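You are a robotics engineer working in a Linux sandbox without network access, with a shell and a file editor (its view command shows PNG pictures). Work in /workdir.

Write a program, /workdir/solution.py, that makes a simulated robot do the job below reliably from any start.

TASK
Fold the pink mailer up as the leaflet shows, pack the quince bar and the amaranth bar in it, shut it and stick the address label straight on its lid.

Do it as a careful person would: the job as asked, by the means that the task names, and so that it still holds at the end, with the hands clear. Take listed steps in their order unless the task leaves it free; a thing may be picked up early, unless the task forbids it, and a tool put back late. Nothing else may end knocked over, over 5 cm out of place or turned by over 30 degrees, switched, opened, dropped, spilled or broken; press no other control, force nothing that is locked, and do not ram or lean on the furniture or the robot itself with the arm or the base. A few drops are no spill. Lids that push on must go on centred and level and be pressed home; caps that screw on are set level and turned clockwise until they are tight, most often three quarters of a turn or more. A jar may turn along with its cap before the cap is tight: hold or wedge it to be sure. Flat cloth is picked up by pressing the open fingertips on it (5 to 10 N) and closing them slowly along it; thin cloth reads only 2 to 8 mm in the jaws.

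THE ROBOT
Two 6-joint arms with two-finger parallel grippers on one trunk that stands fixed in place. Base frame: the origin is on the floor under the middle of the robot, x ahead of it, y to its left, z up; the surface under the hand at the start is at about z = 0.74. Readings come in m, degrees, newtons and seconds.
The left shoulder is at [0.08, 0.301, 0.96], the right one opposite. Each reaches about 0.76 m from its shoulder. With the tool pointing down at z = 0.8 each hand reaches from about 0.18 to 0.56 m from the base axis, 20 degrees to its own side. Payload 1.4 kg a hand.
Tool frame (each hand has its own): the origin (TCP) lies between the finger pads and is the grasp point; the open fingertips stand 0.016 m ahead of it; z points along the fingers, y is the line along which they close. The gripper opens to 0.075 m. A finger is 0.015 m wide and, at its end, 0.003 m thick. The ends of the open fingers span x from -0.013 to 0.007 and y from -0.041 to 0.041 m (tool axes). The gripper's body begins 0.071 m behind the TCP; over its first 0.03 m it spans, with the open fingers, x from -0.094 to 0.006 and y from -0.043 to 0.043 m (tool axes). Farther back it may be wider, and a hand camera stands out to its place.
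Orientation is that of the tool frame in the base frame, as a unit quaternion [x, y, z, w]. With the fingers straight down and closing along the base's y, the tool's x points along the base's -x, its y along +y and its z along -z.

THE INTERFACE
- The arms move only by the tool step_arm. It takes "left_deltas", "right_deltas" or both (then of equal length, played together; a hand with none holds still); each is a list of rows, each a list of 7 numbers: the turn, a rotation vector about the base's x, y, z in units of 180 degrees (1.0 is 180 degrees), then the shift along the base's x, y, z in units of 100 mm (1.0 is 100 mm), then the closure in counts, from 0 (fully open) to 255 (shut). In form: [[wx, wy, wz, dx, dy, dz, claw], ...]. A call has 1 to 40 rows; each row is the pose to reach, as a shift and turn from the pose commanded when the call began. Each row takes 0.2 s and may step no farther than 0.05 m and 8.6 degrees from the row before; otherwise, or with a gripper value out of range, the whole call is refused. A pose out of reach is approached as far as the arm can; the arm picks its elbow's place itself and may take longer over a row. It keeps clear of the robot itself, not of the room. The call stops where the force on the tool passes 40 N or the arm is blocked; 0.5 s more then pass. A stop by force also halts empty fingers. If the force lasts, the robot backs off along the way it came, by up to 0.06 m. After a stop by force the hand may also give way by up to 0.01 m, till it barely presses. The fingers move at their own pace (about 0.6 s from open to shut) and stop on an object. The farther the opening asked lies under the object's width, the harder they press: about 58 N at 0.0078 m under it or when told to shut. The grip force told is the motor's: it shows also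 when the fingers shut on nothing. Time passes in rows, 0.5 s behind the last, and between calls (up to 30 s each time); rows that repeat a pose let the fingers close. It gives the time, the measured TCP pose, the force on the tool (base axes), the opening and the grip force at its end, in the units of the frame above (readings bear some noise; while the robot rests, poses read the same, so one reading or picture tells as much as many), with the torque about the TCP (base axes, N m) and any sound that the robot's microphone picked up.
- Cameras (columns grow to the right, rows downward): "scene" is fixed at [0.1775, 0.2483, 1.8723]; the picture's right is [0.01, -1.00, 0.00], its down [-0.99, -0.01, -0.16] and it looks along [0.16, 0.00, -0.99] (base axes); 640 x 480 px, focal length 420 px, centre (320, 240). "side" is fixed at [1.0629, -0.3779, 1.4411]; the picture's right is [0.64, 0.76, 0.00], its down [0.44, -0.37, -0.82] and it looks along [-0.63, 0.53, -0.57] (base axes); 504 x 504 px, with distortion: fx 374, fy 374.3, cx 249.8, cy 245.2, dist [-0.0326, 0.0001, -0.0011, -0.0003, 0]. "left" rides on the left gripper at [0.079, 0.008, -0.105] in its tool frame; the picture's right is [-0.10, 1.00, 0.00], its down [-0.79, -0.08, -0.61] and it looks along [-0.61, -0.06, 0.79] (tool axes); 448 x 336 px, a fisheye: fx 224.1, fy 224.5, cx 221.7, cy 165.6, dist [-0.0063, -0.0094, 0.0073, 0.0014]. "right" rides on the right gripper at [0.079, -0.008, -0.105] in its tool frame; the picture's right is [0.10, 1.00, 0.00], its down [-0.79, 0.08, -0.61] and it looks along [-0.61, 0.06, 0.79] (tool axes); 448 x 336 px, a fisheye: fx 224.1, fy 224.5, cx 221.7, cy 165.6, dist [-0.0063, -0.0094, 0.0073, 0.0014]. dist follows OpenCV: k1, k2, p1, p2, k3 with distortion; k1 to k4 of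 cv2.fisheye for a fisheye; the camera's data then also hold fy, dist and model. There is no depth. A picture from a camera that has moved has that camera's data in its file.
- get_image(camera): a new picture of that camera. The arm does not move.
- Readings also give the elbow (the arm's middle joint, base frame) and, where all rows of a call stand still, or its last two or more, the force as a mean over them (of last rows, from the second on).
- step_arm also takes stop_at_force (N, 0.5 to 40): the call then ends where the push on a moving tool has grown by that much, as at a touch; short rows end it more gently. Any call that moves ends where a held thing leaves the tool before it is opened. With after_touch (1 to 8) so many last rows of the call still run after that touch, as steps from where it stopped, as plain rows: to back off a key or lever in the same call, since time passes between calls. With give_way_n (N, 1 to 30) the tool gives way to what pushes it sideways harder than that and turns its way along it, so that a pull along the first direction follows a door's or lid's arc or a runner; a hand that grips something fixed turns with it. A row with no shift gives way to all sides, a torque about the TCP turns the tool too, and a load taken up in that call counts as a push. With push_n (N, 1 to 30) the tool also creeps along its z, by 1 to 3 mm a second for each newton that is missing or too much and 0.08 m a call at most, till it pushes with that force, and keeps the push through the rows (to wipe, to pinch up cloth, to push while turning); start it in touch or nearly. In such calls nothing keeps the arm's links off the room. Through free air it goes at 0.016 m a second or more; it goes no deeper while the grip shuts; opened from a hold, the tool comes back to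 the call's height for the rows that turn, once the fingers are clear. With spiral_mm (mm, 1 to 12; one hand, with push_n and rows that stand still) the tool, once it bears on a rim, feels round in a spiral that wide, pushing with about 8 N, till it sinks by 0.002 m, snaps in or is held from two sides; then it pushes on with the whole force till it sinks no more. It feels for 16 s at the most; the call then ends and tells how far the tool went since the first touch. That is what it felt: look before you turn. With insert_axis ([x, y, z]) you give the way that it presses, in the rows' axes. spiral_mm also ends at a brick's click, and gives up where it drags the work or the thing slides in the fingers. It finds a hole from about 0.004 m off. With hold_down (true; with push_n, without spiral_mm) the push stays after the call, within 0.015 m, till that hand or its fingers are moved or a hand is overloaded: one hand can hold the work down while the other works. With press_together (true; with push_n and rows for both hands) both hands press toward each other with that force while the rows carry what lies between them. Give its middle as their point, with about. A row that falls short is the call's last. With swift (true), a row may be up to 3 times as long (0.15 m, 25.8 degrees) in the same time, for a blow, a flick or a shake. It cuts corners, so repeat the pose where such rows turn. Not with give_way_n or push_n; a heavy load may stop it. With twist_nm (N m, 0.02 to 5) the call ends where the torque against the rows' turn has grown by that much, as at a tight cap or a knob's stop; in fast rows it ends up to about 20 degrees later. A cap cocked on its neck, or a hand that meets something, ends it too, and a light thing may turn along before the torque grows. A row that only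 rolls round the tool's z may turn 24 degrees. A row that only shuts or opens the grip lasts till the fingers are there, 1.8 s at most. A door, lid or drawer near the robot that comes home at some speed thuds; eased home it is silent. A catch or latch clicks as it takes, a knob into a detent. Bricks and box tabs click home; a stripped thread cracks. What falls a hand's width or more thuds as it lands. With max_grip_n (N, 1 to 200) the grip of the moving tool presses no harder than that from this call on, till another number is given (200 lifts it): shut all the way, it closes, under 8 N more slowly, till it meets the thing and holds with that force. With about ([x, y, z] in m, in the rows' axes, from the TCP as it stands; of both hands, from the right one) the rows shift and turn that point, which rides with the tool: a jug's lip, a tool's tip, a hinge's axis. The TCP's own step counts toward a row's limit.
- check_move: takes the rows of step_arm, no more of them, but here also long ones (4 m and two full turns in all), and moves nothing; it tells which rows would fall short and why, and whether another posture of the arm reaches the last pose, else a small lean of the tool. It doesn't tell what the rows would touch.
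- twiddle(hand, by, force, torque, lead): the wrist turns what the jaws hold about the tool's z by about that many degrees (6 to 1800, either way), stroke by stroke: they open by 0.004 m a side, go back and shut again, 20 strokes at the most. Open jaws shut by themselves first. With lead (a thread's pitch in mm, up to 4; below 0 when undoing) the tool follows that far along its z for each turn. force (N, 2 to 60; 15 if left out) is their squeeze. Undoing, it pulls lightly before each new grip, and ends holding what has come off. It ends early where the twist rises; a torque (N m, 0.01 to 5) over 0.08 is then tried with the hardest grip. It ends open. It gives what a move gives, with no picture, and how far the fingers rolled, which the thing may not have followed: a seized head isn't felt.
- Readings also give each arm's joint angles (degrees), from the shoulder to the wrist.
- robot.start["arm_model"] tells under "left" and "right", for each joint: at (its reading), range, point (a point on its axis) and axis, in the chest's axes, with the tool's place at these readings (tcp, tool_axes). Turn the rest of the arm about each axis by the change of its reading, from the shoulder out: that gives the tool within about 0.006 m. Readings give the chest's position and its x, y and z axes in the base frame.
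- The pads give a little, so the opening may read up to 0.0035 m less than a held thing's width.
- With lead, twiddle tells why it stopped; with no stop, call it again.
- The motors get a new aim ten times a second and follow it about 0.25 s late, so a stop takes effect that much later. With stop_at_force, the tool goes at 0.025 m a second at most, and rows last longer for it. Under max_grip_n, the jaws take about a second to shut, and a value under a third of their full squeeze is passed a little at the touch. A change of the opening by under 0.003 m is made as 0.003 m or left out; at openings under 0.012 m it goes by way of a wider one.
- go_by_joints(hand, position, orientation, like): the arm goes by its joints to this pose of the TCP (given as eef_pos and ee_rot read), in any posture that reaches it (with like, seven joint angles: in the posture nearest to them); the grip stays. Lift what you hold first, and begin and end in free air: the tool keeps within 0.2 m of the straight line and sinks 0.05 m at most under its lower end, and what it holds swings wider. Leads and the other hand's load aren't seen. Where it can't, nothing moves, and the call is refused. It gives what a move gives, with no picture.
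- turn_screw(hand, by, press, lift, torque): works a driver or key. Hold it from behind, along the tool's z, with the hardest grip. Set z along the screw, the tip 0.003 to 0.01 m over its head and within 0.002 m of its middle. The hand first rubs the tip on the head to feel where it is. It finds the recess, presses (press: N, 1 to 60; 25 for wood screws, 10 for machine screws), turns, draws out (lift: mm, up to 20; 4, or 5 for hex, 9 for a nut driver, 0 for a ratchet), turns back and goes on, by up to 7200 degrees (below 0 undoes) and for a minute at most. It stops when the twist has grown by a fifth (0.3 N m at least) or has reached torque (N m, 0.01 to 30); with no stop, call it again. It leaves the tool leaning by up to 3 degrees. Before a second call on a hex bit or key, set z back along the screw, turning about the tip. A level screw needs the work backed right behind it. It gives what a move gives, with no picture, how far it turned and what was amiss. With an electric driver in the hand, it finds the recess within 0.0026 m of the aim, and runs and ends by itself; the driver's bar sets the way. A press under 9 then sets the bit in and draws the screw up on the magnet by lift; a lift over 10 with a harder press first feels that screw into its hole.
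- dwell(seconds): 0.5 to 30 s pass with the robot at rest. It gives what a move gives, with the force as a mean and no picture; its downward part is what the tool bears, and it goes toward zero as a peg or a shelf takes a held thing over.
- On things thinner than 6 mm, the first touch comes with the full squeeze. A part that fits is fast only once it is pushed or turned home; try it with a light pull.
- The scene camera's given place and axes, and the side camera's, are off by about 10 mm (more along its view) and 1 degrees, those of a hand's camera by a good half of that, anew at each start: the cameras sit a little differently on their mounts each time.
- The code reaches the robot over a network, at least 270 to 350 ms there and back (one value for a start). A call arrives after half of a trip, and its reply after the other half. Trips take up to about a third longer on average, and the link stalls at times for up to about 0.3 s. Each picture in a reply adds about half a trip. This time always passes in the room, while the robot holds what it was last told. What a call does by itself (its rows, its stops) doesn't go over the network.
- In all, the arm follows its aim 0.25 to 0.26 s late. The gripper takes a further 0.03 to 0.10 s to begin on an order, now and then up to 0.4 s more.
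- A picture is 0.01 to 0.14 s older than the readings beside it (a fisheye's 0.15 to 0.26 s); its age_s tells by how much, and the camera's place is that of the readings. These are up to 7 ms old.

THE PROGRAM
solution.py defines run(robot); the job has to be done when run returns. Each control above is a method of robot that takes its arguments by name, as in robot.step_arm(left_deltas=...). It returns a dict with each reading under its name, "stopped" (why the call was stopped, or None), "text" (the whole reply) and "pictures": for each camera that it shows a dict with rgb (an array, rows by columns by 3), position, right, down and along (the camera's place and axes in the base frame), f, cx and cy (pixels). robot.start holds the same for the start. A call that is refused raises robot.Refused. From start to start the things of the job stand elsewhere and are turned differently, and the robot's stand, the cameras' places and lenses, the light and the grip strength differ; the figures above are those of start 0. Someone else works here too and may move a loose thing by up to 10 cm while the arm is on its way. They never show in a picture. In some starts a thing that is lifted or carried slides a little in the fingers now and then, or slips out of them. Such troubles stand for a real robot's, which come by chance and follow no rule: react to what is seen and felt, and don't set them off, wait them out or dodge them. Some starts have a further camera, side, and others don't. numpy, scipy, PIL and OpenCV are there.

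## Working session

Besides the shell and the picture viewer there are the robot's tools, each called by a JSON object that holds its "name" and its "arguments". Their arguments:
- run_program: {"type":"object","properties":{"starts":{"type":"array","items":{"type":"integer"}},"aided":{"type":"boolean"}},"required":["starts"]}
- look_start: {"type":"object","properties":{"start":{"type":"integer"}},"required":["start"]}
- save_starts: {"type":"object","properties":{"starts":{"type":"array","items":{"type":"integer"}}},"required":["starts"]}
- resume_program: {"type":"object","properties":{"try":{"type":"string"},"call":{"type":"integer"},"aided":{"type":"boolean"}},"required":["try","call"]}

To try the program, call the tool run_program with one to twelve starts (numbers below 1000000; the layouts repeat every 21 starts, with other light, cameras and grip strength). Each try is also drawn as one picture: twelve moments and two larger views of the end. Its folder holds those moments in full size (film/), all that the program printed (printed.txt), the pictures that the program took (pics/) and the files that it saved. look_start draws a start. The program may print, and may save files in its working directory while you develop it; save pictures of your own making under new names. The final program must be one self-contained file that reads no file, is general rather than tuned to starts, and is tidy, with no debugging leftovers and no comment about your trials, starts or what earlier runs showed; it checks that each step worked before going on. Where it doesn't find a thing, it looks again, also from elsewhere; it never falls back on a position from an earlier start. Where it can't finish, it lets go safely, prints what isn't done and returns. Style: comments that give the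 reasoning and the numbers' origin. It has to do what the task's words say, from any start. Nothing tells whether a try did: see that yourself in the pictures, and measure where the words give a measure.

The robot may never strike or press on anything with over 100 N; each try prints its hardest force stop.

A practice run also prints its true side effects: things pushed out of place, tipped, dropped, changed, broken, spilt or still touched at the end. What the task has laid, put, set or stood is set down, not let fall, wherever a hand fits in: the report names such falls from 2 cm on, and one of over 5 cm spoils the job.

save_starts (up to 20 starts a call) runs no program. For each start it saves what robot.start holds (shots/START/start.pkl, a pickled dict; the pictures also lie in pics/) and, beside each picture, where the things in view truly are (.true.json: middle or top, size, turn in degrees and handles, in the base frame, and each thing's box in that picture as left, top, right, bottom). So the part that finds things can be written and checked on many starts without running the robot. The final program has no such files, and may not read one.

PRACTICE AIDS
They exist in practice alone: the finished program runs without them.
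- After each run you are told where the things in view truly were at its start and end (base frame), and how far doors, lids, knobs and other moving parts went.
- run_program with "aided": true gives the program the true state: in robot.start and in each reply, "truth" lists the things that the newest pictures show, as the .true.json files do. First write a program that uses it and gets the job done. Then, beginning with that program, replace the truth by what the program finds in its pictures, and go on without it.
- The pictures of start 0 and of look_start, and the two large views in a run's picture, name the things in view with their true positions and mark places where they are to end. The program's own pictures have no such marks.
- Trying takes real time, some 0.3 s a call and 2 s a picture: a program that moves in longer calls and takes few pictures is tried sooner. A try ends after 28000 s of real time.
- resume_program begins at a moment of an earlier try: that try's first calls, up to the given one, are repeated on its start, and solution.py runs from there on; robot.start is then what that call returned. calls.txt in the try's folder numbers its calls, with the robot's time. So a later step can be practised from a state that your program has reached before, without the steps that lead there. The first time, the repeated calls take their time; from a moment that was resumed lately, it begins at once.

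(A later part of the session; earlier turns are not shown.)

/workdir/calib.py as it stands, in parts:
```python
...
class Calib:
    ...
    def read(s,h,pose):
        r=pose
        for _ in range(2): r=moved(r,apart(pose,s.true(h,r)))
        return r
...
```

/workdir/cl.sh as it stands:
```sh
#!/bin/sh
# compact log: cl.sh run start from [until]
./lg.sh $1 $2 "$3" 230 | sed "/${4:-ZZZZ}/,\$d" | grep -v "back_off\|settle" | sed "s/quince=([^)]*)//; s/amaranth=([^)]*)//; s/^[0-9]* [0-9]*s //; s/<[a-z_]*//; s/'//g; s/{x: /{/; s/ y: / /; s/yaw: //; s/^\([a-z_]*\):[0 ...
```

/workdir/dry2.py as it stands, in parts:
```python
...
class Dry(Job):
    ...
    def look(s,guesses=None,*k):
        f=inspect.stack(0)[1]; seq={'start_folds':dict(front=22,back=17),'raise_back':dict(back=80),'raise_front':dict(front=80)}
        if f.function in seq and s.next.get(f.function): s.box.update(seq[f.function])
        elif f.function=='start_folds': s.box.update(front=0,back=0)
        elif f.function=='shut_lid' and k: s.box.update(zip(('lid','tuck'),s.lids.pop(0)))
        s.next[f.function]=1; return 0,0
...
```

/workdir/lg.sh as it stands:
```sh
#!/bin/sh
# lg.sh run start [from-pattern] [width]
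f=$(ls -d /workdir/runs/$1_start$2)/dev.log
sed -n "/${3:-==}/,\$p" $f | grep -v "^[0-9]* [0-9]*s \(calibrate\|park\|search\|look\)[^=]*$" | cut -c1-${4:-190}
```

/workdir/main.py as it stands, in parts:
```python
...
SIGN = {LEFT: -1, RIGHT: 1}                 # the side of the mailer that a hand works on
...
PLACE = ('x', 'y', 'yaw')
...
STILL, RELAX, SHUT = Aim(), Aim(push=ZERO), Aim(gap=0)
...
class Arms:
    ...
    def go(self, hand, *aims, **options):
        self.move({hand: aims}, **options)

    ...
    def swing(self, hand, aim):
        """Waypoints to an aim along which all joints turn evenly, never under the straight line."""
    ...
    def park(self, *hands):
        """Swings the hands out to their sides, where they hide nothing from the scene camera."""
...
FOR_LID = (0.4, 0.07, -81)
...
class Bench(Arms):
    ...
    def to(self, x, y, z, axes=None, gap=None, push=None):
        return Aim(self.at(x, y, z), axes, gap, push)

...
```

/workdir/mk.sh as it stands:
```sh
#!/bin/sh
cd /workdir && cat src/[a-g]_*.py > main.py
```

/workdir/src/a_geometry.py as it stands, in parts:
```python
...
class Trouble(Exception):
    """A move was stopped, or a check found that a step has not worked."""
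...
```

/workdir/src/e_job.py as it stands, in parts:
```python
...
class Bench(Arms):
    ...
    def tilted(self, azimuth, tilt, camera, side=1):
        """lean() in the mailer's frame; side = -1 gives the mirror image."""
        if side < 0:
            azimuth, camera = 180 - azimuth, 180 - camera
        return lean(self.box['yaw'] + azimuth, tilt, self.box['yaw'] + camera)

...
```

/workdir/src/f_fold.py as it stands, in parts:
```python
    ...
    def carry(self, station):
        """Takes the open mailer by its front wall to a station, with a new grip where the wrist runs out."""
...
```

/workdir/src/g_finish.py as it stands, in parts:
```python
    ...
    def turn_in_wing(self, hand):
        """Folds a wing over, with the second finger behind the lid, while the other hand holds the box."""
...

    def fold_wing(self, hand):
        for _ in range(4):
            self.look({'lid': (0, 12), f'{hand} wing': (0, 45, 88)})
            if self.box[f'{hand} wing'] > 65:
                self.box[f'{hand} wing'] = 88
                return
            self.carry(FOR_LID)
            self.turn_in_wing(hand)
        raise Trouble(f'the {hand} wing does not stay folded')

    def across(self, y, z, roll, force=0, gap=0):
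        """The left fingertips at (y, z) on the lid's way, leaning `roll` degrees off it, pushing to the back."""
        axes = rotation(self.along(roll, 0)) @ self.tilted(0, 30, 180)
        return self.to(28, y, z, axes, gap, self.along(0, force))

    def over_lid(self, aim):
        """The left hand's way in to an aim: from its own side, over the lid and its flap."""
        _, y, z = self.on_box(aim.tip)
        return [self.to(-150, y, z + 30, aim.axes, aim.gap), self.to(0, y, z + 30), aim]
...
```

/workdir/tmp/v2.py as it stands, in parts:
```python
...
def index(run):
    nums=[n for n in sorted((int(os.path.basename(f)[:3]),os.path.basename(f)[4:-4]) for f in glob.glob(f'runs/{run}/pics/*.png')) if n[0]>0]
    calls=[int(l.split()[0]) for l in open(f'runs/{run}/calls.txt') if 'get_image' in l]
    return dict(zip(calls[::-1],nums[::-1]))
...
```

View /workdir/tmp/o.png

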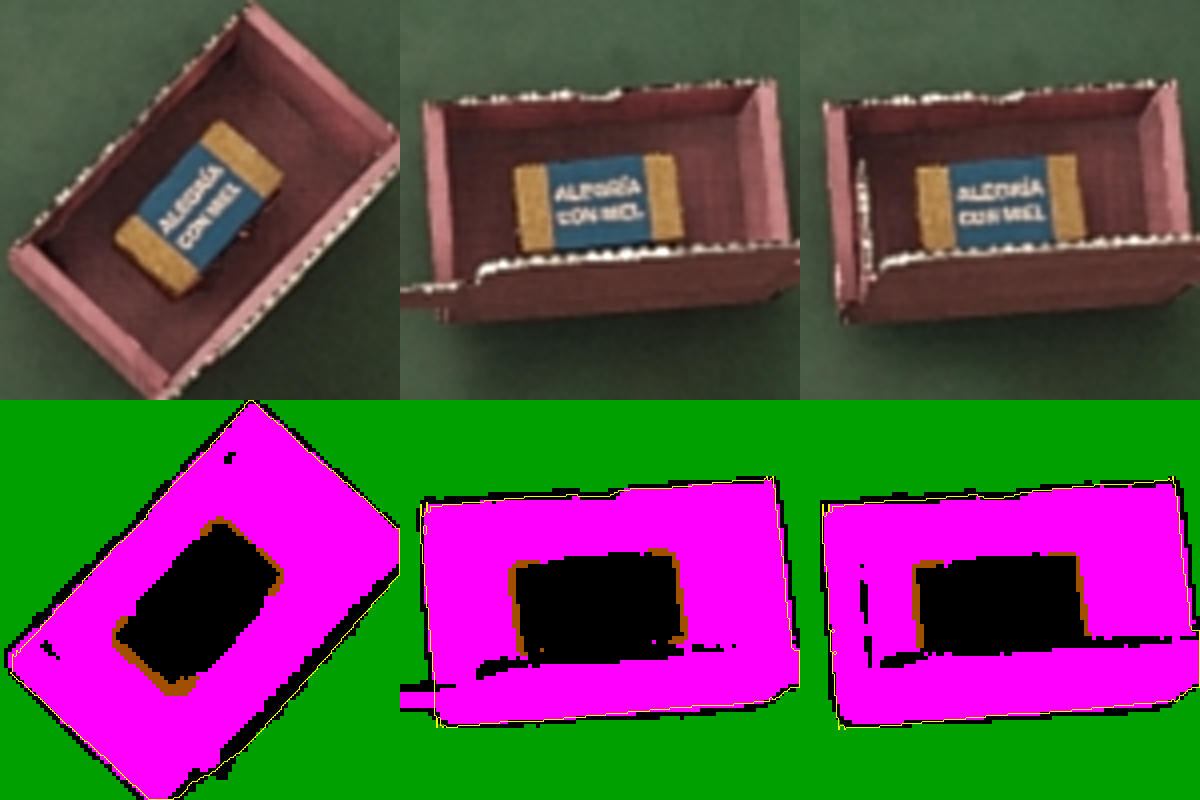

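```bash
cd /workdir && python - <<'E'
import re
p='src/g_finish.py'; s=open(p).read()
a=s.index("    def fold_wing(self, hand):"); b=s.index("    def across(self")
s=s[:a]+'''    def fold_wing(self, hand):
        wing = f'{hand} wing'
        for _ in range(4):
            self.look({'lid': (0, 12)})
            self.carry(FOR_LID)
            # The scene camera sees the lid edge on. From the front, a wing that is short of square shows well.
            place, view = self.place(), self.to(70 * SIGN[hand], -50, 185, self.tilted(90, 0, 270), 0)
            self.go(hand, *self.swing(hand, view), STILL, speed=0.2)
            self.look({wing: (0, 40, 70, 90)}, (hand,))
            self.box.update(zip(PLACE, place))
            self.park()
            if self.box[wing] > 80:
                self.box[wing] = 90
                return
            self.turn_in_wing(hand)
        raise Trouble(f'the {wing} does not stay folded')

'''+s[b:]
open(p,'w').write(s)
E
./mk.sh; echo '{"try":"096_start0","call":260,"step":"fold the right wing","tries":3}' > cfg.json; cat dry2.py | head -70
```

```text
"""offline run of main.py with an ideal robot and ideal vision: joint margins, hand gaps, panel gaps, feeder/bar gaps"""
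import sys,json,inspect; sys.path.insert(0,'/workdir')
import numpy as np, main as M, shape as S, kin
from main import *
def truth(k):
    T=json.load(open(f'/workdir/shots/{k}/pics/000_scene.true.json')); T=T if isinstance(T,list) else T.get('things',T); return {t['name']:t for t in T}
LAB=[(np.array(t['centre']),t['yaw']+90) for t in (truth(k)['address label'] for k in range(21))]
def boxgap(P,c,a,xr,yr,top):
    q=(P-[c[0],c[1],0])@rotation(Z*a); d=np.c_[np.maximum(np.maximum(xr[0]-q[:,0],q[:,0]-xr[1]),0),np.maximum(abs(q[:,1])-yr,0),np.maximum(q[:,2]-top,0)]
    return np.linalg.norm(d,axis=1).min()*1000
OLD={**{f'{h} {n}':o+h[0].upper() for h in HANDS for n,o in (('outer','outer'),('top','top'),('inner','inner'),('front ear','fear'),('back ear','bear'),('wing','wing'))}}
class Fake:
    class Refused(Exception): pass
    def __init__(s):
        s.pose={h:(shoulder(h)+[.25,0,0],lean(0,0,180)) for h in HANDS}; s.claw={h:0 for h in HANDS}; s.start=s.reply(); s.t=0; s.thick=2.5; s.bars=True; s.feed=range(21); s.quiet=False
    def reply(s):
        d=dict(stopped=None,text='',heard='click')
        for h in HANDS: d.update({h+'_eef_pos':s.pose[h][0],h+'_ee_rot':Rotation.from_matrix(s.pose[h][1]).as_quat(),h+'_width':max(getattr(s,'thick',0)/1000,.075*(1-s.claw[h]/255))})
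        return d
    def dwell(s,seconds): s.t+=seconds; return s.reply()
    def step_arm(s,**kw):
        st=[f for f in inspect.stack(0) if f.filename.endswith('main.py') and f.function not in ('move','go')]; fn=[f.function for f in st]
        s.thick=st[0].frame.f_locals['thickness'] if fn[0]=='pinch' else 45 if fn[0]=='take_bar' else 8.5 if fn[0]=='seat_side' else 0
        p0=dict(s.pose); rows={h:kw[h+'_deltas'] for h in HANDS if h+'_deltas' in kw}; n=len(list(rows.values())[0]); s.t+=n*.2+.9; W={}
        def note(key,v,lim,k):
            if v<lim and v<W.get(key,(1e9,))[0]: W[key]=(round(v),k)
        for k in range(n):
            for h,r in rows.items():
                r=np.array(r[k]); new=(p0[h][0]+r[3:6]/10,rotation(r[:3]*180)@p0[h][1]); d=np.linalg.norm(apart(new,s.pose[h]).reshape(2,3),axis=1); assert d[0]<50 and d[1]<8.6,(d,fn); s.pose[h]=new; s.claw[h]=r[6]
                note(h[0]+' margin',kin.margin(h,*new),4,k); note(h[0]+' elbow',joints(h,new[0]+new[1]@TIP,new[1])[2],48,k)
            if (k%2==0 or k==n-1) and all(kin.ik(h,*s.pose[h]) is not None for h in HANDS):
                C={h:np.concatenate([S.hand_points(*s.pose[h],.075*(1-s.claw[h]/255))[::3],S.arm_points(h,*s.pose[h])[::3]]) for h in HANDS}
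                note('hands',S.gap(*C.values()),27,k)
                for h in rows:
                    c=C[h]; lo=c[c[:,2]<.925]
                    if len(lo): note(h[0]+' slab',lo[:,0].min()*1000,172,k)
                    far=c[np.linalg.norm(c-s.pose[h][0],axis=1)>.065]; note(h[0]+' table',(far[:,2].min()-TABLE)*1000,8,k)
                    if s.job.box and fn[0] in ('park','carry','pack','calibrate','search') or s.job.box and s.job.box.get('back',0)>60 and fn[0] not in ('raise_back',):
                        G=S.panel_gaps(c if fn[0] in ('park','calibrate') else far,{OLD.get(a,a):b for a,b in s.job.box.items()}); m=min(G,key=G.get); note(h[0]+' '+m,G[m],4,k)
                    lo=c[c[:,2]<.84]
                    if len(lo) and 'peel_label' not in fn:
                        g=[min(boxgap(lo,*LAB[i],(-.04,.04),.028,.816),boxgap(lo,*LAB[i],(-.016,.104),.06,.816)) for i in s.feed]; note(h[0]+f' feeder',min(g),12,(k,s.feed[int(np.argmin(g))]))
                        if s.bars and not {'take_bar','set_aside','pack'}&set(fn): note(h[0]+' bars',min(boxgap(lo,p,10,(-.043,.043),.023,.76) for p in ((.53,.44),(.41,.44),(.35,.44))),12,k)
        if W and not s.quiet: print(' ',f'{fn[0]}:{st[0].lineno}',*(fn[1:2] if fn[0]=='park' else []),W,n)
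        s.W=getattr(s,'W',[])+[(fn[0],W)]*bool(W)
        return s.reply()
M.fit_mailer=lambda *a: {'lid':87 if not j.lids else 81}
class Pic:
    def find_bar(s,name,near,*a): return Found(near[0],near[1],getattr(near,'yaw',0),1)
    def find_label(s,near,reach,turn): return Found(*near[:3],1 if reach>.05 else 0)
class Dry(Job):
    def __init__(s,r):
        super().__init__(r); r.job=s; s.calibration.errors={h:np.zeros(19) for h in HANDS}; [s.take_up(h,75) for h in HANDS]; s.table=np.float32([[[250,-600]],[[250,560]],[[900,560]],[[900,-600]]]); s.next={}; s.lids=[(0,0),(54,26),(43,77),(30,70),(77,98),(90,90)]
    def look(s,guesses=None,*k):
        f=inspect.stack(0)[1]; seq={'start_folds':dict(front=22,back=17),'raise_back':dict(back=80),'raise_front':dict(front=80)}
        if f.function in seq and s.next.get(f.function): s.box.update(seq[f.function])
        elif f.function=='start_folds': s.box.update(front=0,back=0)
        elif f.function=='shut_lid' and k: s.box.update(zip(('lid','tuck'),s.lids.pop(0)))
        s.next[f.function]=1; return 0,0
    def picture(s,c): return Pic()
    def find_bar(s,name): return Found(*BAR_PLACES[4*(name[0]=="q")],0,1)
    def search(s,*a): return s.label
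if __name__=='__main__':
    r=Fake(); j=Dry(r); j.park(); j.box=dict(zip(PLACE,np.add(FOR_WALLS,[float(a) for a in sys.argv[1:4]] or 0)))
    for st in (j.start_folds,j.raise_back,j.raise_front,j.fold_ears,*(partial(j.fold_side,h) for h in HANDS),*(partial(j.pack,n) for n in BARS),*(partial(j.fold_wing,h) for h in (RIGHT,LEFT)),j.shut_lid): st()
    for k in (2,1):
        j.label=Found(*LAB[k][0][:2],LAB[k][1],1); r.feed=[k]; j.stick_label()
    print('time',r.t)
```

{"name": "resume_program", "arguments": {"try": "096_start0", "call": 260, "aided": true}}

```text
start 0: the program ran to its end; ended at 1124 s after 132 calls; force stops 0; side effects: none; picture: runs/098_start0/film.png
truly, at the start (base frame, m): pink mailer middle [0.494, 0.119, 0.741], turned 63.0 degrees; quince bar middle [0.501, 0.56, 0.75], turned 117.0 degrees; pink mailer inside top [0.49, 0.121, 0.743], turned 63.0 degrees; amaranth bar middle [0.365, 0.464, 0.749], turned -1.0 degrees; address label middle [0.411, -0.248, 0.815], turned -89.0 degrees; pink mailer left back ear middle [0.37, 0.062, 0.741], turned to 0.0 degrees (shut 90.0, open 0.0); pink mailer right lid wing middle [0.39, 0.287, 0.741], turned to 0.0 degrees (shut 90.0, open 0.0); pink mailer left lid wing middle [0.297, 0.105, 0.741], turned to 0.0 degrees (shut 90.0, open 0.0); pink mailer left inner wall middle [0.404, -0.055, 0.741], turned to -0.0 degrees (shut 90.0, open 0.0); pink mailer left wall top middle [0.421, -0.023, 0.741], turned to -0.0 degrees (shut 90.0, open 0.0); pink mailer tuck flap middle [0.271, 0.233, 0.741], turned to -0.0 degrees (shut 90.0, open 0.0); pink mailer lid middle [0.343, 0.197, 0.741], turned to -0.0 degrees (shut 90.0, open 0.0); pink mailer left outer wall middle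 [0.438, 0.01, 0.741], turned to -0.0 degrees (shut 90.0, open 0.0); pink mailer right back ear middle [0.468, 0.254, 0.741], turned to 0.0 degrees (shut 90.0, open 0.0); pink mailer back wall middle [0.417, 0.158, 0.741], turned to -0.0 degrees (shut 90.0, open 0.0); pink mailer left front ear middle [0.519, -0.015, 0.741], turned to -0.0 degrees (shut 90.0, open 0.0)
truly, at the end (base frame, m): pink mailer middle [0.408, 0.064, 0.741], turned -80.0 degrees; quince bar middle [0.409, 0.063, 0.753], turned -79.0 degrees; pink mailer inside top [0.412, 0.065, 0.743], turned -80.0 degrees; amaranth bar middle [0.409, 0.062, 0.772], turned -79.0 degrees; address label middle [0.416, 0.049, 0.809], turned -77.0 degrees; label feeder middle [0.454, -0.247, 0.777], turned -89.0 degrees
truly, parts that move: pink mailer left back ear turns from 90 (shut) to 0 (open) degrees: 0 at the start, 0 to 0 on the way, 0 at the end; pink mailer right lid wing turns from 90 (shut) to 0 (open) degrees: 0 at the start, 0 to 155 on the way, 89.2 at the end; pink mailer left lid wing turns from 90 (shut) to 0 (open) degrees: 0 at the start, 0 to 155.2 on the way, 91.7 at the end; pink mailer left inner wall turns from 90 (shut) to 0 (open) degrees: -0 at the start, -0 to 88.3 on the way, 88.3 at the end; pink mailer left wall top turns from 90 (shut) to 0 (open) degrees: -0 at the start, -0 to 94.1 on the way, 91.1 at the end; pink mailer tuck flap turns from 90 (shut) to 0 (open) degrees: -0 at the start, -0 to 124.5 on the way, 88.1 at the end; pink mailer lid turns from 90 (shut) to 0 (open) degrees: -0 at the start, -2 to 91.5 on the way, 91.5 at the end; pink mailer left outer wall turns from 90 (shut) to 0 (open) degrees: -0 at the start, -0 to 90.3 on the way, 89.6 at the end
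The mailer is folded, packed, shut and labelled.
```

```bash
cd /workdir; grep -h "look \|==\|TROUBLE" runs/098_start0/dev.log | sed "s/'//g" | cut -c1-170 | head -40
```

```text
== fold the right wing (call 260)
   look {x: 411, y: 84, yaw: -37, lid: 0} true (421, 78, -37) {lid: None}
   look {x: 400, y: 68, yaw: -80} true (410, 65, -80) {}
   look {x: 399, y: 67, yaw: -81, RW: 0} true (410, 65, -80) {RW: 0}
   look {x: 400, y: 67, yaw: -80, lid: 1} true (410, 64, -81) {lid: -1}
   look {x: 398, y: 66, yaw: -81, RW: 90} true (410, 64, -81) {RW: 91}
== fold the left wing (call 285)
   look {x: 400, y: 67, yaw: -80, lid: 1} true (410, 64, -81) {lid: -1}
   look {x: 400, y: 69, yaw: -80, LW: -1} true (410, 64, -81) {LW: 0}
   look {x: 399, y: 68, yaw: -79, lid: 1} true (408, 65, -79) {lid: -1}
   look {x: 397, y: 69, yaw: -79, LW: 90} true (408, 65, -79) {LW: 92}
== shut the lid (call 303)
   look {x: 399, y: 68, yaw: -79, lid: 1} true (408, 65, -79) {lid: -1}
   look {x: 396, y: 69, yaw: -80, lid: 1} true (408, 65, -79) {lid: -1}
   look {x: 394, y: 67, yaw: -79, lid: 56, tuck: 31} true (408, 65, -79) {lid: 52, tuck: 32}
   look {x: 393, y: 66, yaw: -79, lid: 44, tuck: 76} true (408, 65, -79) {lid: 42, tuck: 73}
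   look {x: 397, y: 67, yaw: -78, lid: 124, tuck: 88} true (408, 65, -80) {lid: 91, tuck: 88}
== stick the label on (call 358)
   look {x: 397, y: 68, yaw: -78} true (408, 65, -80) {}
   look {x: 398, y: 68, yaw: -78} true (408, 64, -80) {}
== check that the lid has stayed shut (call 387)
   look {x: 398, y: 68, yaw: -79, lid: 61, tuck: 97} true (408, 64, -80) {lid: 92, tuck: 88}
   look {x: 397, y: 66, yaw: -79, lid: 88, tuck: 88} true (408, 64, -80) {lid: 92, tuck: 88}
```

View /workdir/runs/098_start0/film.png

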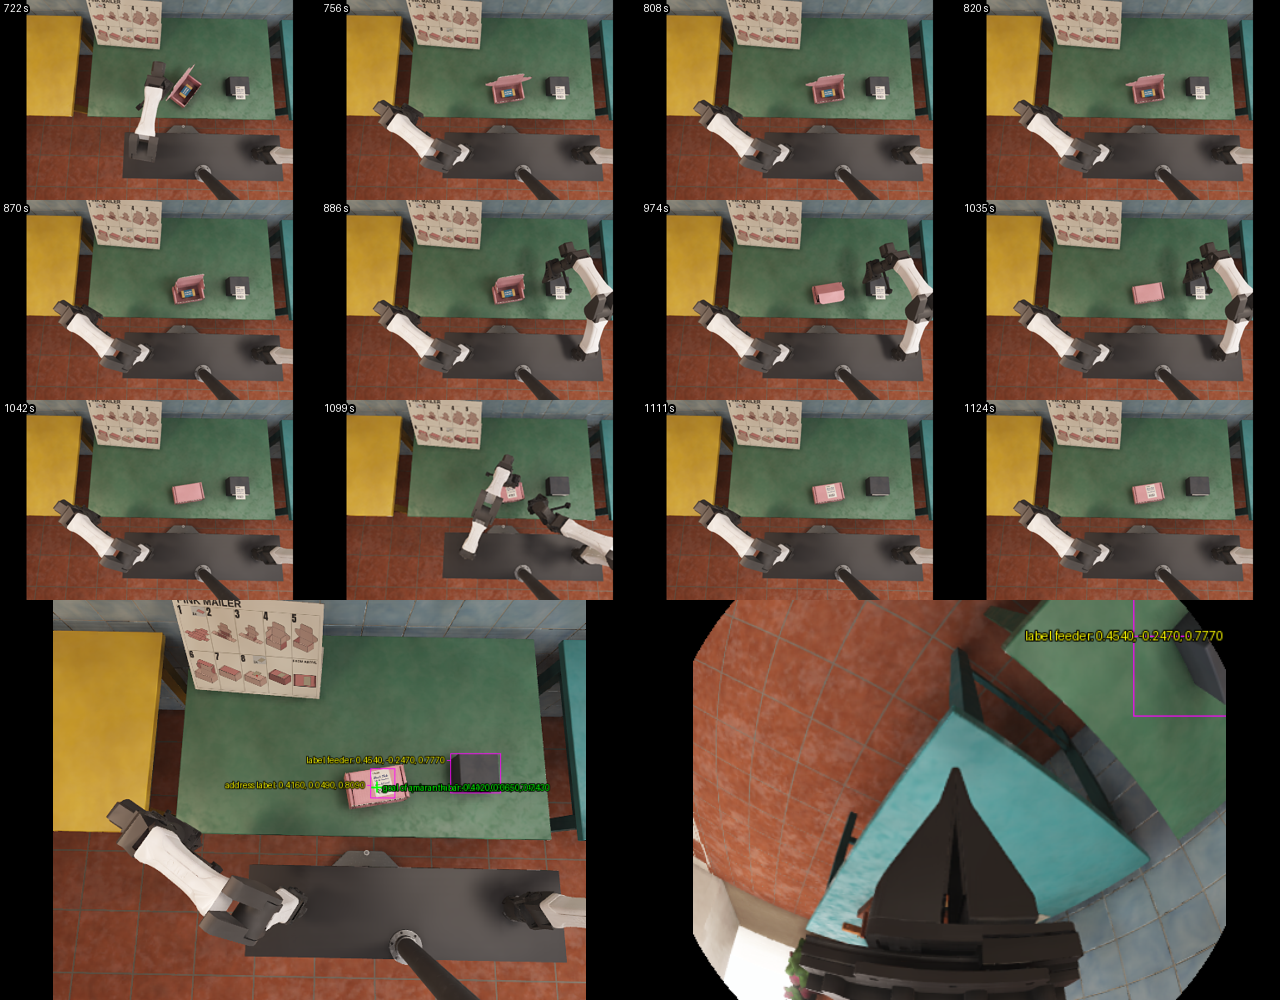

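```bash
cd /workdir && echo '{"tries":3}' > cfg.json && cat > sm.sh <<'E'
#!/bin/sh
# sm.sh run: troubles, stops and the end state of each start
for d in /workdir/runs/$1_start*; do
  echo "$(basename $d) $(grep -c . $d/calls.txt) calls; $(grep -h '^Not done\|^The ' $d/printed.txt | cut -c1-60 | tr '\n' ' ')"
  grep -h "TROUBLE\|STOP\|REFUSED\|REACH\|Traceback\|Error" $d/dev.log | sed "s/'//g" | cut -c1-${2:-170} | head -${3:-8}
done
E
chmod +x sm.sh
```

```text
(no output)
```

{"name": "run_program", "arguments": {"starts": [7,8,9,10,11,14], "aided": true}}

```text
start 7: the program ran to its end; ended at 1408 s after 484 calls; force stops 2, the hardest at 47 N; side effects: none; picture: runs/099_start7/film.png
truly, at the start (base frame, m): pink mailer middle [0.411, -0.051, 0.741], turned 112.0 degrees; quince bar middle [0.322, 0.277, 0.75], turned -74.0 degrees; pink mailer inside top [0.407, -0.052, 0.743], turned 112.0 degrees; amaranth bar middle [0.496, 0.159, 0.749], turned 127.0 degrees; address label middle [0.377, -0.407, 0.815], turned -90.0 degrees; pink mailer right inner wall middle [0.337, 0.131, 0.741], turned to -0.0 degrees (shut 90.0, open 0.0); pink mailer right wall top middle [0.351, 0.097, 0.741], turned to -0.0 degrees (shut 90.0, open 0.0); pink mailer back wall middle [0.331, -0.083, 0.741], turned to -0.0 degrees (shut 90.0, open 0.0); pink mailer lid middle [0.254, -0.115, 0.741], turned to -0.0 degrees (shut 90.0, open 0.0); pink mailer right outer wall middle [0.365, 0.063, 0.741], turned to -0.0 degrees (shut 90.0, open 0.0); pink mailer left back ear middle [0.373, -0.182, 0.741], turned to 0.0 degrees (shut 90.0, open 0.0); pink mailer left lid wing middle [0.293, -0.209, 0.741], turned to 0.0 degrees (shut 90.0, open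 0.0); pink mailer right back ear middle [0.292, 0.017, 0.741], turned to 0.0 degrees (shut 90.0, open 0.0); pink mailer right front ear middle [0.448, 0.08, 0.741], turned to -0.0 degrees (shut 90.0, open 0.0); pink mailer tuck flap middle [0.179, -0.145, 0.741], turned to -0.0 degrees (shut 90.0, open 0.0); pink mailer right lid wing middle [0.216, -0.02, 0.741], turned to 0.0 degrees (shut 90.0, open 0.0)
truly, at the end (base frame, m): pink mailer middle [0.41, 0.065, 0.741], turned -84.0 degrees; quince bar middle [0.406, 0.063, 0.753], turned -84.0 degrees; pink mailer inside top [0.413, 0.065, 0.743], turned -84.0 degrees; amaranth bar middle [0.407, 0.063, 0.772], turned 96.0 degrees; address label middle [0.41, 0.046, 0.809], turned -84.0 degrees; label feeder middle [0.42, -0.406, 0.777], turned -90.0 degrees
truly, parts that move: pink mailer right inner wall turns from 90 (shut) to 0 (open) degrees: -0 at the start, -0 to 110.9 on the way, 84.7 at the end; pink mailer right wall top turns from 90 (shut) to 0 (open) degrees: -0 at the start, -0 to 98.2 on the way, 94.7 at the end; pink mailer back wall turns from 90 (shut) to 0 (open) degrees: -0 at the start, -0.1 to 145.9 on the way, 91.1 at the end; pink mailer lid turns from 90 (shut) to 0 (open) degrees: -0 at the start, -2.1 to 91.5 on the way, 91.5 at the end; pink mailer right outer wall turns from 90 (shut) to 0 (open) degrees: -0 at the start, -0.1 to 90.3 on the way, 89.6 at the end; pink mailer left back ear turns from 90 (shut) to 0 (open) degrees: 0 at the start, -25.9 to 157.7 on the way, 89.4 at the end; pink mailer left lid wing turns from 90 (shut) to 0 (open) degrees: 0 at the start, 0 to 151.8 on the way, 89.7 at the end; pink mailer right back ear turns from 90 (shut) to 0 (open) degrees: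 0 at the start, -25.9 to 148.7 on the way, 89.4 at the end
Trouble while trying to set the bars aside: stopped in row 7 (left hand): the held thing left the tool; the commanded pose is now the measured one
Trouble while trying to bring the blank within reach: stopped in row 1 (left hand): the force on the tool passed its limit at 44 N (the readings are from after the stop); the commanded pose is now the measured one
The mailer is folded, packed, shut and labelled.

start 8: the program ran to its end; ended at 1222 s after 433 calls; force stops 0; side effects: none; picture: runs/099_start8/film.png
truly, at the start (base frame, m): pink mailer middle [0.454, 0.024, 0.741], turned -25.0 degrees; quince bar middle [0.397, 0.309, 0.75], turned 22.0 degrees; pink mailer inside top [0.456, 0.028, 0.743], turned -25.0 degrees; amaranth bar middle [0.545, 0.482, 0.749], turned 68.0 degrees; address label middle [0.388, -0.357, 0.815], turned -79.0 degrees; pink mailer left front ear middle [0.321, -0.007, 0.741], turned to -0.0 degrees (shut 90.0, open 0.0); pink mailer front wall middle [0.419, -0.053, 0.741], turned to 0.0 degrees (shut 90.0, open 0.0); pink mailer left outer wall middle [0.343, 0.075, 0.741], turned to -0.0 degrees (shut 90.0, open 0.0); pink mailer left wall top middle [0.309, 0.091, 0.741], turned to -0.0 degrees (shut 90.0, open 0.0); pink mailer left inner wall middle [0.276, 0.106, 0.741], turned to -0.0 degrees (shut 90.0, open 0.0); pink mailer right front ear middle [0.517, -0.097, 0.741], turned to -0.0 degrees (shut 90.0, open 0.0); pink mailer left back ear middle [0.391, 0.145, 0.741], turned to 0.0 degrees (shut 90.0, open 0.0); pink mailer back wall middle [0.49, 0.102, 0.741], turned to -0.0 degrees (shut 90.0, open 0.0); pink mailer right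 outer wall middle [0.565, -0.027, 0.741], turned to -0.0 degrees (shut 90.0, open 0.0); label feeder middle [0.43, -0.349, 0.777], turned -79.0 degrees; pink mailer right wall top middle [0.599, -0.043, 0.741], turned to -0.0 degrees (shut 90.0, open 0.0)
truly, at the end (base frame, m): pink mailer middle [0.388, 0.073, 0.741], turned -81.0 degrees; quince bar middle [0.385, 0.071, 0.753], turned -80.0 degrees; pink mailer inside top [0.392, 0.074, 0.743], turned -81.0 degrees; amaranth bar middle [0.386, 0.071, 0.772], turned -81.0 degrees; address label middle [0.392, 0.055, 0.809], turned -82.0 degrees; label feeder middle [0.43, -0.349, 0.777], turned -79.0 degrees
truly, parts that move: pink mailer left front ear turns from 90 (shut) to 0 (open) degrees: -0 at the start, -20.6 to 166.7 on the way, 89.5 at the end; pink mailer front wall turns from 90 (shut) to 0 (open) degrees: 0 at the start, -2.1 to 144 on the way, 89.3 at the end; pink mailer left outer wall turns from 90 (shut) to 0 (open) degrees: -0 at the start, -7.3 to 90.5 on the way, 89.6 at the end; pink mailer left wall top turns from 90 (shut) to 0 (open) degrees: -0 at the start, -2.4 to 97.6 on the way, 91.4 at the end; pink mailer left inner wall turns from 90 (shut) to 0 (open) degrees: -0 at the start, -1.3 to 111.2 on the way, 88 at the end; pink mailer right front ear turns from 90 (shut) to 0 (open) degrees: -0 at the start, -20.6 to 155.4 on the way, 89.5 at the end; pink mailer left back ear turns from 90 (shut) to 0 (open) degrees: 0 at the start, -29.6 to 152.5 on the way, 89.5 at the end; pink mailer back wall turns from 90 (shut) to 0 (open) degrees: -0 at the start, -0 to 147.6 on the way, 91.1 at the end
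Trouble while trying to pack the amaranth bar: the jaws have not closed on the amaranth bar
The mailer is folded, packed, shut and labelled.

start 9: the program ran to its end; ended at 1239 s after 424 calls; force stops 2, the hardest at 46 N; side effects: none; picture: runs/099_start9/film.png
truly, at the start (base frame, m): pink mailer middle [0.371, 0.11, 0.741], turned -71.0 degrees; quince bar middle [0.361, 0.405, 0.75], turned -94.0 degrees; pink mailer inside top [0.374, 0.111, 0.743], turned -71.0 degrees; amaranth bar middle [0.473, 0.439, 0.749], turned 123.0 degrees; address label middle [0.381, -0.34, 0.815], turned -96.0 degrees; pink mailer left wall top middle [0.319, 0.261, 0.741], turned to -0.0 degrees (shut 90.0, open 0.0); pink mailer left outer wall middle [0.331, 0.226, 0.741], turned to -0.0 degrees (shut 90.0, open 0.0); pink mailer right front ear middle [0.326, -0.019, 0.741], turned to -0.0 degrees (shut 90.0, open 0.0); pink mailer left inner wall middle [0.307, 0.296, 0.741], turned to -0.0 degrees (shut 90.0, open 0.0); pink mailer left front ear middle [0.256, 0.185, 0.741], turned to -0.0 degrees (shut 90.0, open 0.0); pink mailer front wall middle [0.29, 0.083, 0.741], turned to 0.0 degrees (shut 90.0, open 0.0); pink mailer left back ear middle [0.416, 0.239, 0.741], turned to 0.0 degrees (shut 90.0, open 0.0); pink mailer right outer wall middle [0.41, -0.006, 0.741], turned to -0.0 degrees (shut 90.0, open 0.0); pink mailer right wall top middle [0.422, -0.041, 0.741], turned to -0.0 degrees (shut 90.0, open 0.0); pink mailer right inner wall middle [0.434, -0.076, 0.741], turned to -0.0 degrees (shut 90.0, open 0.0); pink mailer back wall middle [0.452, 0.138, 0.741], turned to -0.0 degrees (shut 90.0, open 0.0)
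truly, at the end (base frame, m): pink mailer middle [0.392, 0.073, 0.741], turned -80.0 degrees; quince bar middle [0.386, 0.071, 0.753], turned 100.0 degrees; pink mailer inside top [0.396, 0.074, 0.743], turned -80.0 degrees; amaranth bar middle [0.386, 0.073, 0.772], turned 100.0 degrees; address label middle [0.39, 0.054, 0.809], turned -79.0 degrees; label feeder middle [0.424, -0.345, 0.777], turned -96.0 degrees
truly, parts that move: pink mailer left wall top turns from 90 (shut) to 0 (open) degrees: -0 at the start, -8.5 to 98.2 on the way, 91.3 at the end; pink mailer left outer wall turns from 90 (shut) to 0 (open) degrees: -0 at the start, -0 to 90.6 on the way, 89.6 at the end; pink mailer right front ear turns from 90 (shut) to 0 (open) degrees: -0 at the start, -27.9 to 155.3 on the way, 89.5 at the end; pink mailer left inner wall turns from 90 (shut) to 0 (open) degrees: -0 at the start, -0 to 105.2 on the way, 88.1 at the end; pink mailer left front ear turns from 90 (shut) to 0 (open) degrees: -0 at the start, -27.9 to 165.6 on the way, 89.5 at the end; pink mailer front wall turns from 90 (shut) to 0 (open) degrees: 0 at the start, 0 to 147.1 on the way, 89.3 at the end; pink mailer left back ear turns from 90 (shut) to 0 (open) degrees: 0 at the start, -29.3 to 158.5 on the way, 89.5 at the end; pink mailer right outer wall turns from 90 (shut) to 0 (open) degrees: -0 at the start, -0 to 90.4 on the way, 89.6 at the end
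Trouble while trying to fold the right wing: stopped in row 4 (left hand): the force on the tool passed its limit at 46 N (the readings are from after the stop); the commanded pose is now the measured one
Trouble while backing off: a pose was out of reach
Trouble while backing off: a pose was out of reach
Trouble while backing off: a pose was out of reach
The mailer is folded, packed, shut and labelled.

start 10: the program ran to its end; ended at 1209 s after 426 calls; force stops 0; side effects: none; picture: runs/099_start10/film.png
truly, at the start (base frame, m): pink mailer middle [0.495, -0.106, 0.741], turned 1.0 degrees; quince bar middle [0.443, 0.288, 0.75], turned -122.0 degrees; pink mailer inside top [0.495, -0.102, 0.743], turned 1.0 degrees; amaranth bar middle [0.416, 0.423, 0.749], turned 52.0 degrees; address label middle [0.314, -0.318, 0.815], turned -105.0 degrees; pink mailer left inner wall middle [0.298, -0.109, 0.741], turned to -0.0 degrees (shut 90.0, open 0.0); pink mailer left wall top middle [0.335, -0.108, 0.741], turned to -0.0 degrees (shut 90.0, open 0.0); pink mailer left lid wing middle [0.39, 0.061, 0.741], turned to 0.0 degrees (shut 90.0, open 0.0); pink mailer left outer wall middle [0.372, -0.108, 0.741], turned to -0.0 degrees (shut 90.0, open 0.0); pink mailer tuck flap middle [0.491, 0.144, 0.741], turned to -0.0 degrees (shut 90.0, open 0.0); pink mailer left front ear middle [0.388, -0.191, 0.741], turned to -0.0 degrees (shut 90.0, open 0.0); pink mailer left back ear middle [0.386, -0.023, 0.741], turned to 0.0 degrees (shut 90.0, open 0.0); pink mailer lid middle [0.492, 0.064, 0.741], turned to -0.0 degrees (shut 90.0, open 0.0); label feeder middle [0.355, -0.329, 0.777], turned -105.0 degrees; pink mailer front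 wall middle [0.496, -0.191, 0.741], turned to 0.0 degrees (shut 90.0, open 0.0); pink mailer back wall middle [0.493, -0.02, 0.741], turned to -0.0 degrees (shut 90.0, open 0.0)
truly, at the end (base frame, m): pink mailer middle [0.395, 0.068, 0.741], turned -81.0 degrees; quince bar middle [0.396, 0.067, 0.753], turned 99.0 degrees; pink mailer inside top [0.399, 0.068, 0.743], turned -81.0 degrees; amaranth bar middle [0.395, 0.065, 0.772], turned -81.0 degrees; address label middle [0.395, 0.047, 0.809], turned -81.0 degrees; label feeder middle [0.355, -0.329, 0.777], turned -105.0 degrees
truly, parts that move: pink mailer left inner wall turns from 90 (shut) to 0 (open) degrees: -0 at the start, -0 to 112.5 on the way, 87.3 at the end; pink mailer left wall top turns from 90 (shut) to 0 (open) degrees: -0 at the start, -12.3 to 97.9 on the way, 92.1 at the end; pink mailer left lid wing turns from 90 (shut) to 0 (open) degrees: 0 at the start, 0 to 153.9 on the way, 91.1 at the end; pink mailer left outer wall turns from 90 (shut) to 0 (open) degrees: -0 at the start, -0 to 90.5 on the way, 89.6 at the end; pink mailer tuck flap turns from 90 (shut) to 0 (open) degrees: -0 at the start, -2.1 to 131.2 on the way, 88.1 at the end; pink mailer left front ear turns from 90 (shut) to 0 (open) degrees: -0 at the start, -27.9 to 162.2 on the way, 89.5 at the end; pink mailer left back ear turns from 90 (shut) to 0 (open) degrees: 0 at the start, -27.9 to 156.6 on the way, 89.5 at the end; pink mailer lid turns from 90 (shut) to 0 (open) degrees: -0 at the start, -6.8 to 91.5 on the way, 91.5 at the end
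The mailer is folded, packed, shut and labelled.

start 11: the program ran to its end; ended at 295 s after 114 calls; force stops 3, the hardest at 45 N; side effects: none; picture: runs/099_start11/film.png
truly, at the start (base frame, m): pink mailer middle [0.52, 0.067, 0.741], turned 158.0 degrees; quince bar middle [0.481, 0.251, 0.75], turned -13.0 degrees; pink mailer inside top [0.519, 0.063, 0.743], turned 158.0 degrees; amaranth bar middle [0.573, 0.327, 0.749], turned 91.0 degrees; address label middle [0.458, -0.371, 0.815], turned -104.0 degrees; pink mailer right lid wing middle [0.363, -0.052, 0.741], turned to 0.0 degrees (shut 90.0, open 0.0); pink mailer right back ear middle [0.389, 0.029, 0.741], turned to 0.0 degrees (shut 90.0, open 0.0); pink mailer tuck flap middle [0.428, -0.165, 0.741], turned to -0.0 degrees (shut 90.0, open 0.0); pink mailer lid middle [0.458, -0.09, 0.741], turned to -0.0 degrees (shut 90.0, open 0.0); pink mailer right inner wall middle [0.338, 0.14, 0.741], turned to -0.0 degrees (shut 90.0, open 0.0); pink mailer right wall top middle [0.372, 0.126, 0.741], turned to -0.0 degrees (shut 90.0, open 0.0); pink mailer right outer wall middle [0.407, 0.112, 0.741], turned to -0.0 degrees (shut 90.0, open 0.0); pink mailer back wall middle [0.489, -0.013, 0.741], turned to -0.0 degrees (shut 90.0, open 0.0); pink mailer left lid wing middle [0.552, -0.128, 0.741], turned to 0.0 degrees (shut 90.0, open 0.0); pink mailer right front ear middle [0.452, 0.185, 0.741], turned to -0.0 degrees (shut 90.0, open 0.0); pink mailer left back ear middle [0.589, -0.051, 0.741], turned to 0.0 degrees (shut 90.0, open 0.0)
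truly, at the end (base frame, m): pink mailer middle [0.438, 0.086, 0.742], turned 50.0 degrees; quince bar middle [0.403, 0.462, 0.75], turned -1.0 degrees; pink mailer inside top [0.435, 0.088, 0.743], turned 50.0 degrees; amaranth bar middle [0.534, 0.456, 0.749], turned 179.0 degrees; address label middle [0.458, -0.371, 0.815], turned -104.0 degrees; pink mailer tuck flap middle [0.247, 0.246, 0.742], turned to 0.1 degrees (shut 90.0, open 0.0); pink mailer right lid wing middle [0.374, 0.272, 0.741], turned to 0.0 degrees (shut 90.0, open 0.0); label feeder middle [0.5, -0.382, 0.777], turned -104.0 degrees; pink mailer lid middle [0.308, 0.195, 0.741], turned to 0.0 degrees (shut 90.0, open 0.0)
truly, parts that move: pink mailer right lid wing turns from 90 (shut) to 0 (open) degrees: 0 at the start, 0 to 0.5 on the way, 0 at the end; pink mailer right back ear turns from 90 (shut) to 0 (open) degrees: 0 at the start, 0 to 0.4 on the way, 0.4 at the end; pink mailer tuck flap turns from 90 (shut) to 0 (open) degrees: -0 at the start, -0 to 0.1 on the way, 0.1 at the end; pink mailer lid turns from 90 (shut) to 0 (open) degrees: -0 at the start, -0 to 0.1 on the way, 0 at the end; pink mailer right inner wall turns from 90 (shut) to 0 (open) degrees: -0 at the start, -0 to -0 on the way, 0 at the end; pink mailer right wall top turns from 90 (shut) to 0 (open) degrees: -0 at the start, -0.1 to 0.4 on the way, 0.4 at the end; pink mailer right outer wall turns from 90 (shut) to 0 (open) degrees: -0 at the start, -0 to 0.2 on the way, 0.1 at the end; pink mailer back wall turns from 90 (shut) to 0 (open) degrees: -0 at the start, -0.1 to 0.1 on the way, -0.1 at the end
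Trouble while trying to set the bars aside: the jaws have not closed on the amaranth bar
Trouble while trying to bring the blank within reach: stopped in row 12 (right hand): the force on the tool passed its limit at 45 N (the readings are from after the stop); the commanded pose is now the measured one
Trouble while trying to bring the blank within reach: stopped in row 18 (right hand): the force on the tool passed its limit at 40 N (the readings are from after the stop); the commanded pose is now the measured one
Trouble while trying to bring the blank within reach: stopped in row 12 (right hand): the force on the tool passed its limit at 43 N (the readings are from after the stop); the commanded pose is now the measured one
Not done: bring the blank within reach; start the folds; raise the back wall; raise the front wall; fold the ears; fold the left side wall; fold the right side wall; pack the quince bar; pack the amaranth bar; fold the right wing; fold the left wing; shut the lid; stick the label on; check that the lid has stayed shut

start 14: the program ran to its end; ended at 1228 s after 442 calls; force stops 0; side effects: none; picture: runs/099_start14/film.png
truly, at the start (base frame, m): pink mailer middle [0.492, 0.077, 0.741], turned 170.0 degrees; quince bar middle [0.365, 0.343, 0.75], turned 52.0 degrees; pink mailer inside top [0.491, 0.073, 0.743], turned 170.0 degrees; amaranth bar middle [0.493, 0.356, 0.749], turned -22.0 degrees; address label middle [0.373, -0.31, 0.815], turned -90.0 degrees; pink mailer right front ear middle [0.401, 0.179, 0.741], turned to -0.0 degrees (shut 90.0, open 0.0); pink mailer right wall top middle [0.335, 0.106, 0.741], turned to -0.0 degrees (shut 90.0, open 0.0); pink mailer right inner wall middle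 [0.299, 0.113, 0.741], turned to -0.0 degrees (shut 90.0, open 0.0); pink mailer right outer wall middle [0.372, 0.099, 0.741], turned to -0.0 degrees (shut 90.0, open 0.0); pink mailer right lid wing middle [0.361, -0.07, 0.741], turned to 0.0 degrees (shut 90.0, open 0.0); pink mailer front wall middle [0.507, 0.161, 0.741], turned to 0.0 degrees (shut 90.0, open 0.0); pink mailer right back ear middle [0.371, 0.014, 0.741], turned to 0.0 degrees (shut 90.0, open 0.0); pink mailer lid middle [0.461, -0.089, 0.741], turned to -0.0 degrees (shut 90.0, open 0.0); pink mailer back wall middle [0.476, -0.007, 0.741], turned to -0.0 degrees (shut 90.0, open 0.0); pink mailer tuck flap middle [0.447, -0.168, 0.741], turned to -0.0 degrees (shut 90.0, open 0.0); pink mailer left front ear middle [0.613, 0.14, 0.741], turned to -0.0 degrees (shut 90.0, open 0.0)
truly, at the end (base frame, m): pink mailer middle [0.394, 0.073, 0.741], turned -80.0 degrees; quince bar middle [0.392, 0.072, 0.753], turned -78.0 degrees; pink mailer inside top [0.398, 0.074, 0.743], turned -80.0 degrees; amaranth bar middle [0.392, 0.074, 0.772], turned -79.0 degrees; address label middle [0.396, 0.054, 0.809], turned -79.0 degrees; label feeder middle [0.416, -0.31, 0.777], turned -90.0 degrees
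truly, parts that move: pink mailer right front ear turns from 90 (shut) to 0 (open) degrees: -0 at the start, -26.8 to 155.1 on the way, 89.5 at the end; pink mailer right wall top turns from 90 (shut) to 0 (open) degrees: -0 at the start, -0 to 99 on the way, 93.7 at the end; pink mailer right inner wall turns from 90 (shut) to 0 (open) degrees: -0 at the start, -0.1 to 113 on the way, 85.7 at the end; pink mailer right outer wall turns from 90 (shut) to 0 (open) degrees: -0 at the start, -0.1 to 90.4 on the way, 89.6 at the end; pink mailer right lid wing turns from 90 (shut) to 0 (open) degrees: 0 at the start, -0.3 to 154.7 on the way, 89.2 at the end; pink mailer front wall turns from 90 (shut) to 0 (open) degrees: 0 at the start, -2.8 to 146.3 on the way, 89.3 at the end; pink mailer right back ear turns from 90 (shut) to 0 (open) degrees: 0 at the start, -29.3 to 160.3 on the way, 89.5 at the end; pink mailer lid turns from 90 (shut) to 0 (open) degrees: -0 at the start, -5.9 to 91.5 on the way, 91.5 at the end
Trouble while trying to set the bars aside: the jaws have not closed on the quince bar
The mailer is folded, packed, shut and labelled.
```

```bash
cd /workdir; ./sm.sh 099 200 | grep -v "TROUBLE" | sed 's/the commanded pose.*one//; s/(the readings[^)]*)*//'; echo; ./cl.sh 099 11 "== bring" | cut -c1-900 | head -14
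```

```text
099_start10 426 calls; The mailer is folded, packed, shut and labelled. 
099_start11 114 calls; Not done: bring the blank within reach; start the folds; rai 
72 163s bring_blank:1158 L[75,-97,2]w0f1 R[-92,100,48]w0f7 STOP stopped in row 12 (right hand): the force on the tool passed its limit at 45 N ; the commanded pos
97 247s bring_blank:1158 L[86,-62,4]w0f1 R[-114,-58,14]w0f9 STOP stopped in row 18 (right hand): the force on the tool passed its limit at 40 N ; the commanded po
108 279s bring_blank:1158 L[101,155,2]w0f4 R[-15,-100,33]w0f11 STOP stopped in row 12 (right hand): the force on the tool passed its limit at 43 N ; the commanded
099_start14 442 calls; The mailer is folded, packed, shut and labelled. 
099_start7 484 calls; The mailer is folded, packed, shut and labelled. 
51 115s set_aside:1089<clear_table L[267,-198,38]w21f0 STOP stopped in row 7 (left hand): the held thing left the tool;  amaranth=(502,233,749,139)
77 179s bring_blank:1158 L[158,-231,30]w0f8 R[49,38,3]w0f6 STOP stopped in row 1 (left hand): the force on the tool passed its limit at 44 N ; the commanded pose 
279 793s seat_side:1464<fold_side L[-85,-7,27]w9f5 STOP stopped in row 5 (left hand): the force on the tool changed by as much as was asked; the commanded pose now lies on the rows line, as far along 
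284 804s seat_side:1464<fold_side L[-85,-9,23]w9f15 STOP stopped in row 6 (left hand): the force on the tool changed by as much as was asked; the commanded pose now lies on the rows line, as far along
457 1338s peel_label:1733<stick_label R[471,-106,90]w0f3 STOP stopped in row 10 (right hand): the force on the tool passed its limit at 47 N ; the commanded pose 
099_start8 433 calls; The mailer is folded, packed, shut and labelled. 
099_start9 424 calls; The mailer is folded, packed, shut and labelled. 
203 569s seat_side:1464<fold_side L[-86,-6,27]w9f16 STOP stopped in row 5 (left hand): the force on the tool changed by as much as was asked; the commanded pose now lies on the rows line, as far along
284 823s pinch:1206<turn_in_wing L[-78,-31,68]w40f1 STOP stopped in row 4 (left hand): the force on the tool passed its limit at 46 N ; the commanded pose is now 
287 830s back_off:965 R[282,3,145]w12f1 REACH 
290 835s back_off:965 R[290,3,145]w24f3 REACH 
293 840s back_off:965 R[298,2,145]w36f5 REACH 
397 1169s peel_label:1733<stick_label R[403,-102,87]w0f5 STOP stopped in row 10 (right hand): the force on the tool passed its limit at 40 N ; the commanded pose 

== bring the blank within reach (call 67)|
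 look {527, 73, 159} true (520, 67, 158) {}|
bring_blank L[65,-92,15]w0f5 R[-62,137,7]w0f10 | look {527, 73, 159} true (520, 67, 158) {}|
bring_blank L[66,-92,0]w0f12 R[-63,136,2]w0f15 | L[75,-97,2]w0f1 R[-92,100,48]w0f7 STOP stopped in row 12 (right hand): the force on the tool passed its limit at 45 N (the readings are from after the stop); the commanded pose is now the measured one box=| TROUBLE stopped in row 12 (right hand): the force on the tool passed its limit at 45 N (the readings are from after the stop); the commanded pose is now the measured one [] 747| BACK OFF| look {530, 73, 159} true (524, 67, 158) {}|
bring_blank L[65,-91,11]w0f3 R[-61,139,8]w0f3 | look {530, 73, 159} true (524, 67, 158) {}|
bring_blank L[66,-92,0]w0f11 R[-63,135,4]w0f18 | L[54,-125,5]w0f2 R[182,111,8]w0f6 box=(406,129,137)| L[53,-124,107]w0f3 R[182,113,108]w0f2| look {412, 132, 138} true (406, 129, 137) {}|
bring_blank L[114,-29,15]w0f1 R[-139,29,15]w0f10 | look {412, 132, 138} true (406, 129, 137) {}|
bring_blank L[114,-29,1]w0f8 R[-139,32,3]w0f14 | L[-62,-108,8]w0f9 R[-40,161,6]w0f2 box=(431,110,79)| L[-62,-107,107]w0f11 R[-40,161,106]w0f2| look {438, 114, 79} true (431, 110, 79) {}|
bring_blank L[139,31,14]w0f2 R[-66,-90,13]w0f10 | look {438, 114, 79} true (431, 110, 79) {}|
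bring_blank L[139,30,0]w0f10 R[-67,-89,2]w0f14 | L[86,-62,4]w0f1 R[-114,-58,14]w0f9 STOP stopped in row 18 (right hand): the force on the tool passed its limit at 40 N (the readings are from after the stop); the commanded pose is now the measured one box| TROUBLE stopped in row 18 (right hand): the force on the tool passed its limit at 40 N (the readings are from after the stop); the commanded pose is now the measured one [] 747| BACK OFF| look {441, 88, 54} true (434, 84, 53) {}|
bring_blank L[66,177,14]w0f1 R[-51,-90,12]w0f1 | look {441, 88, 54} true (434, 84, 53) {}|
bring_blank L[66,177,1]w0f10 R[-49,-90,3]w0f16 | L[101,155,2]w0f4 R[-15,-100,33]w0f11 STOP stopped in row 12 (right hand): the force on the tool passed its limit at 43 N (the readings are from after the stop); the commanded pose is now the measured one| TROUBLE stopped in row 12 (right hand): the force on the tool passed its limit at 43 N (the readings are from after the stop); the commanded pose is now the measured one [] 747| BACK OFF|
```

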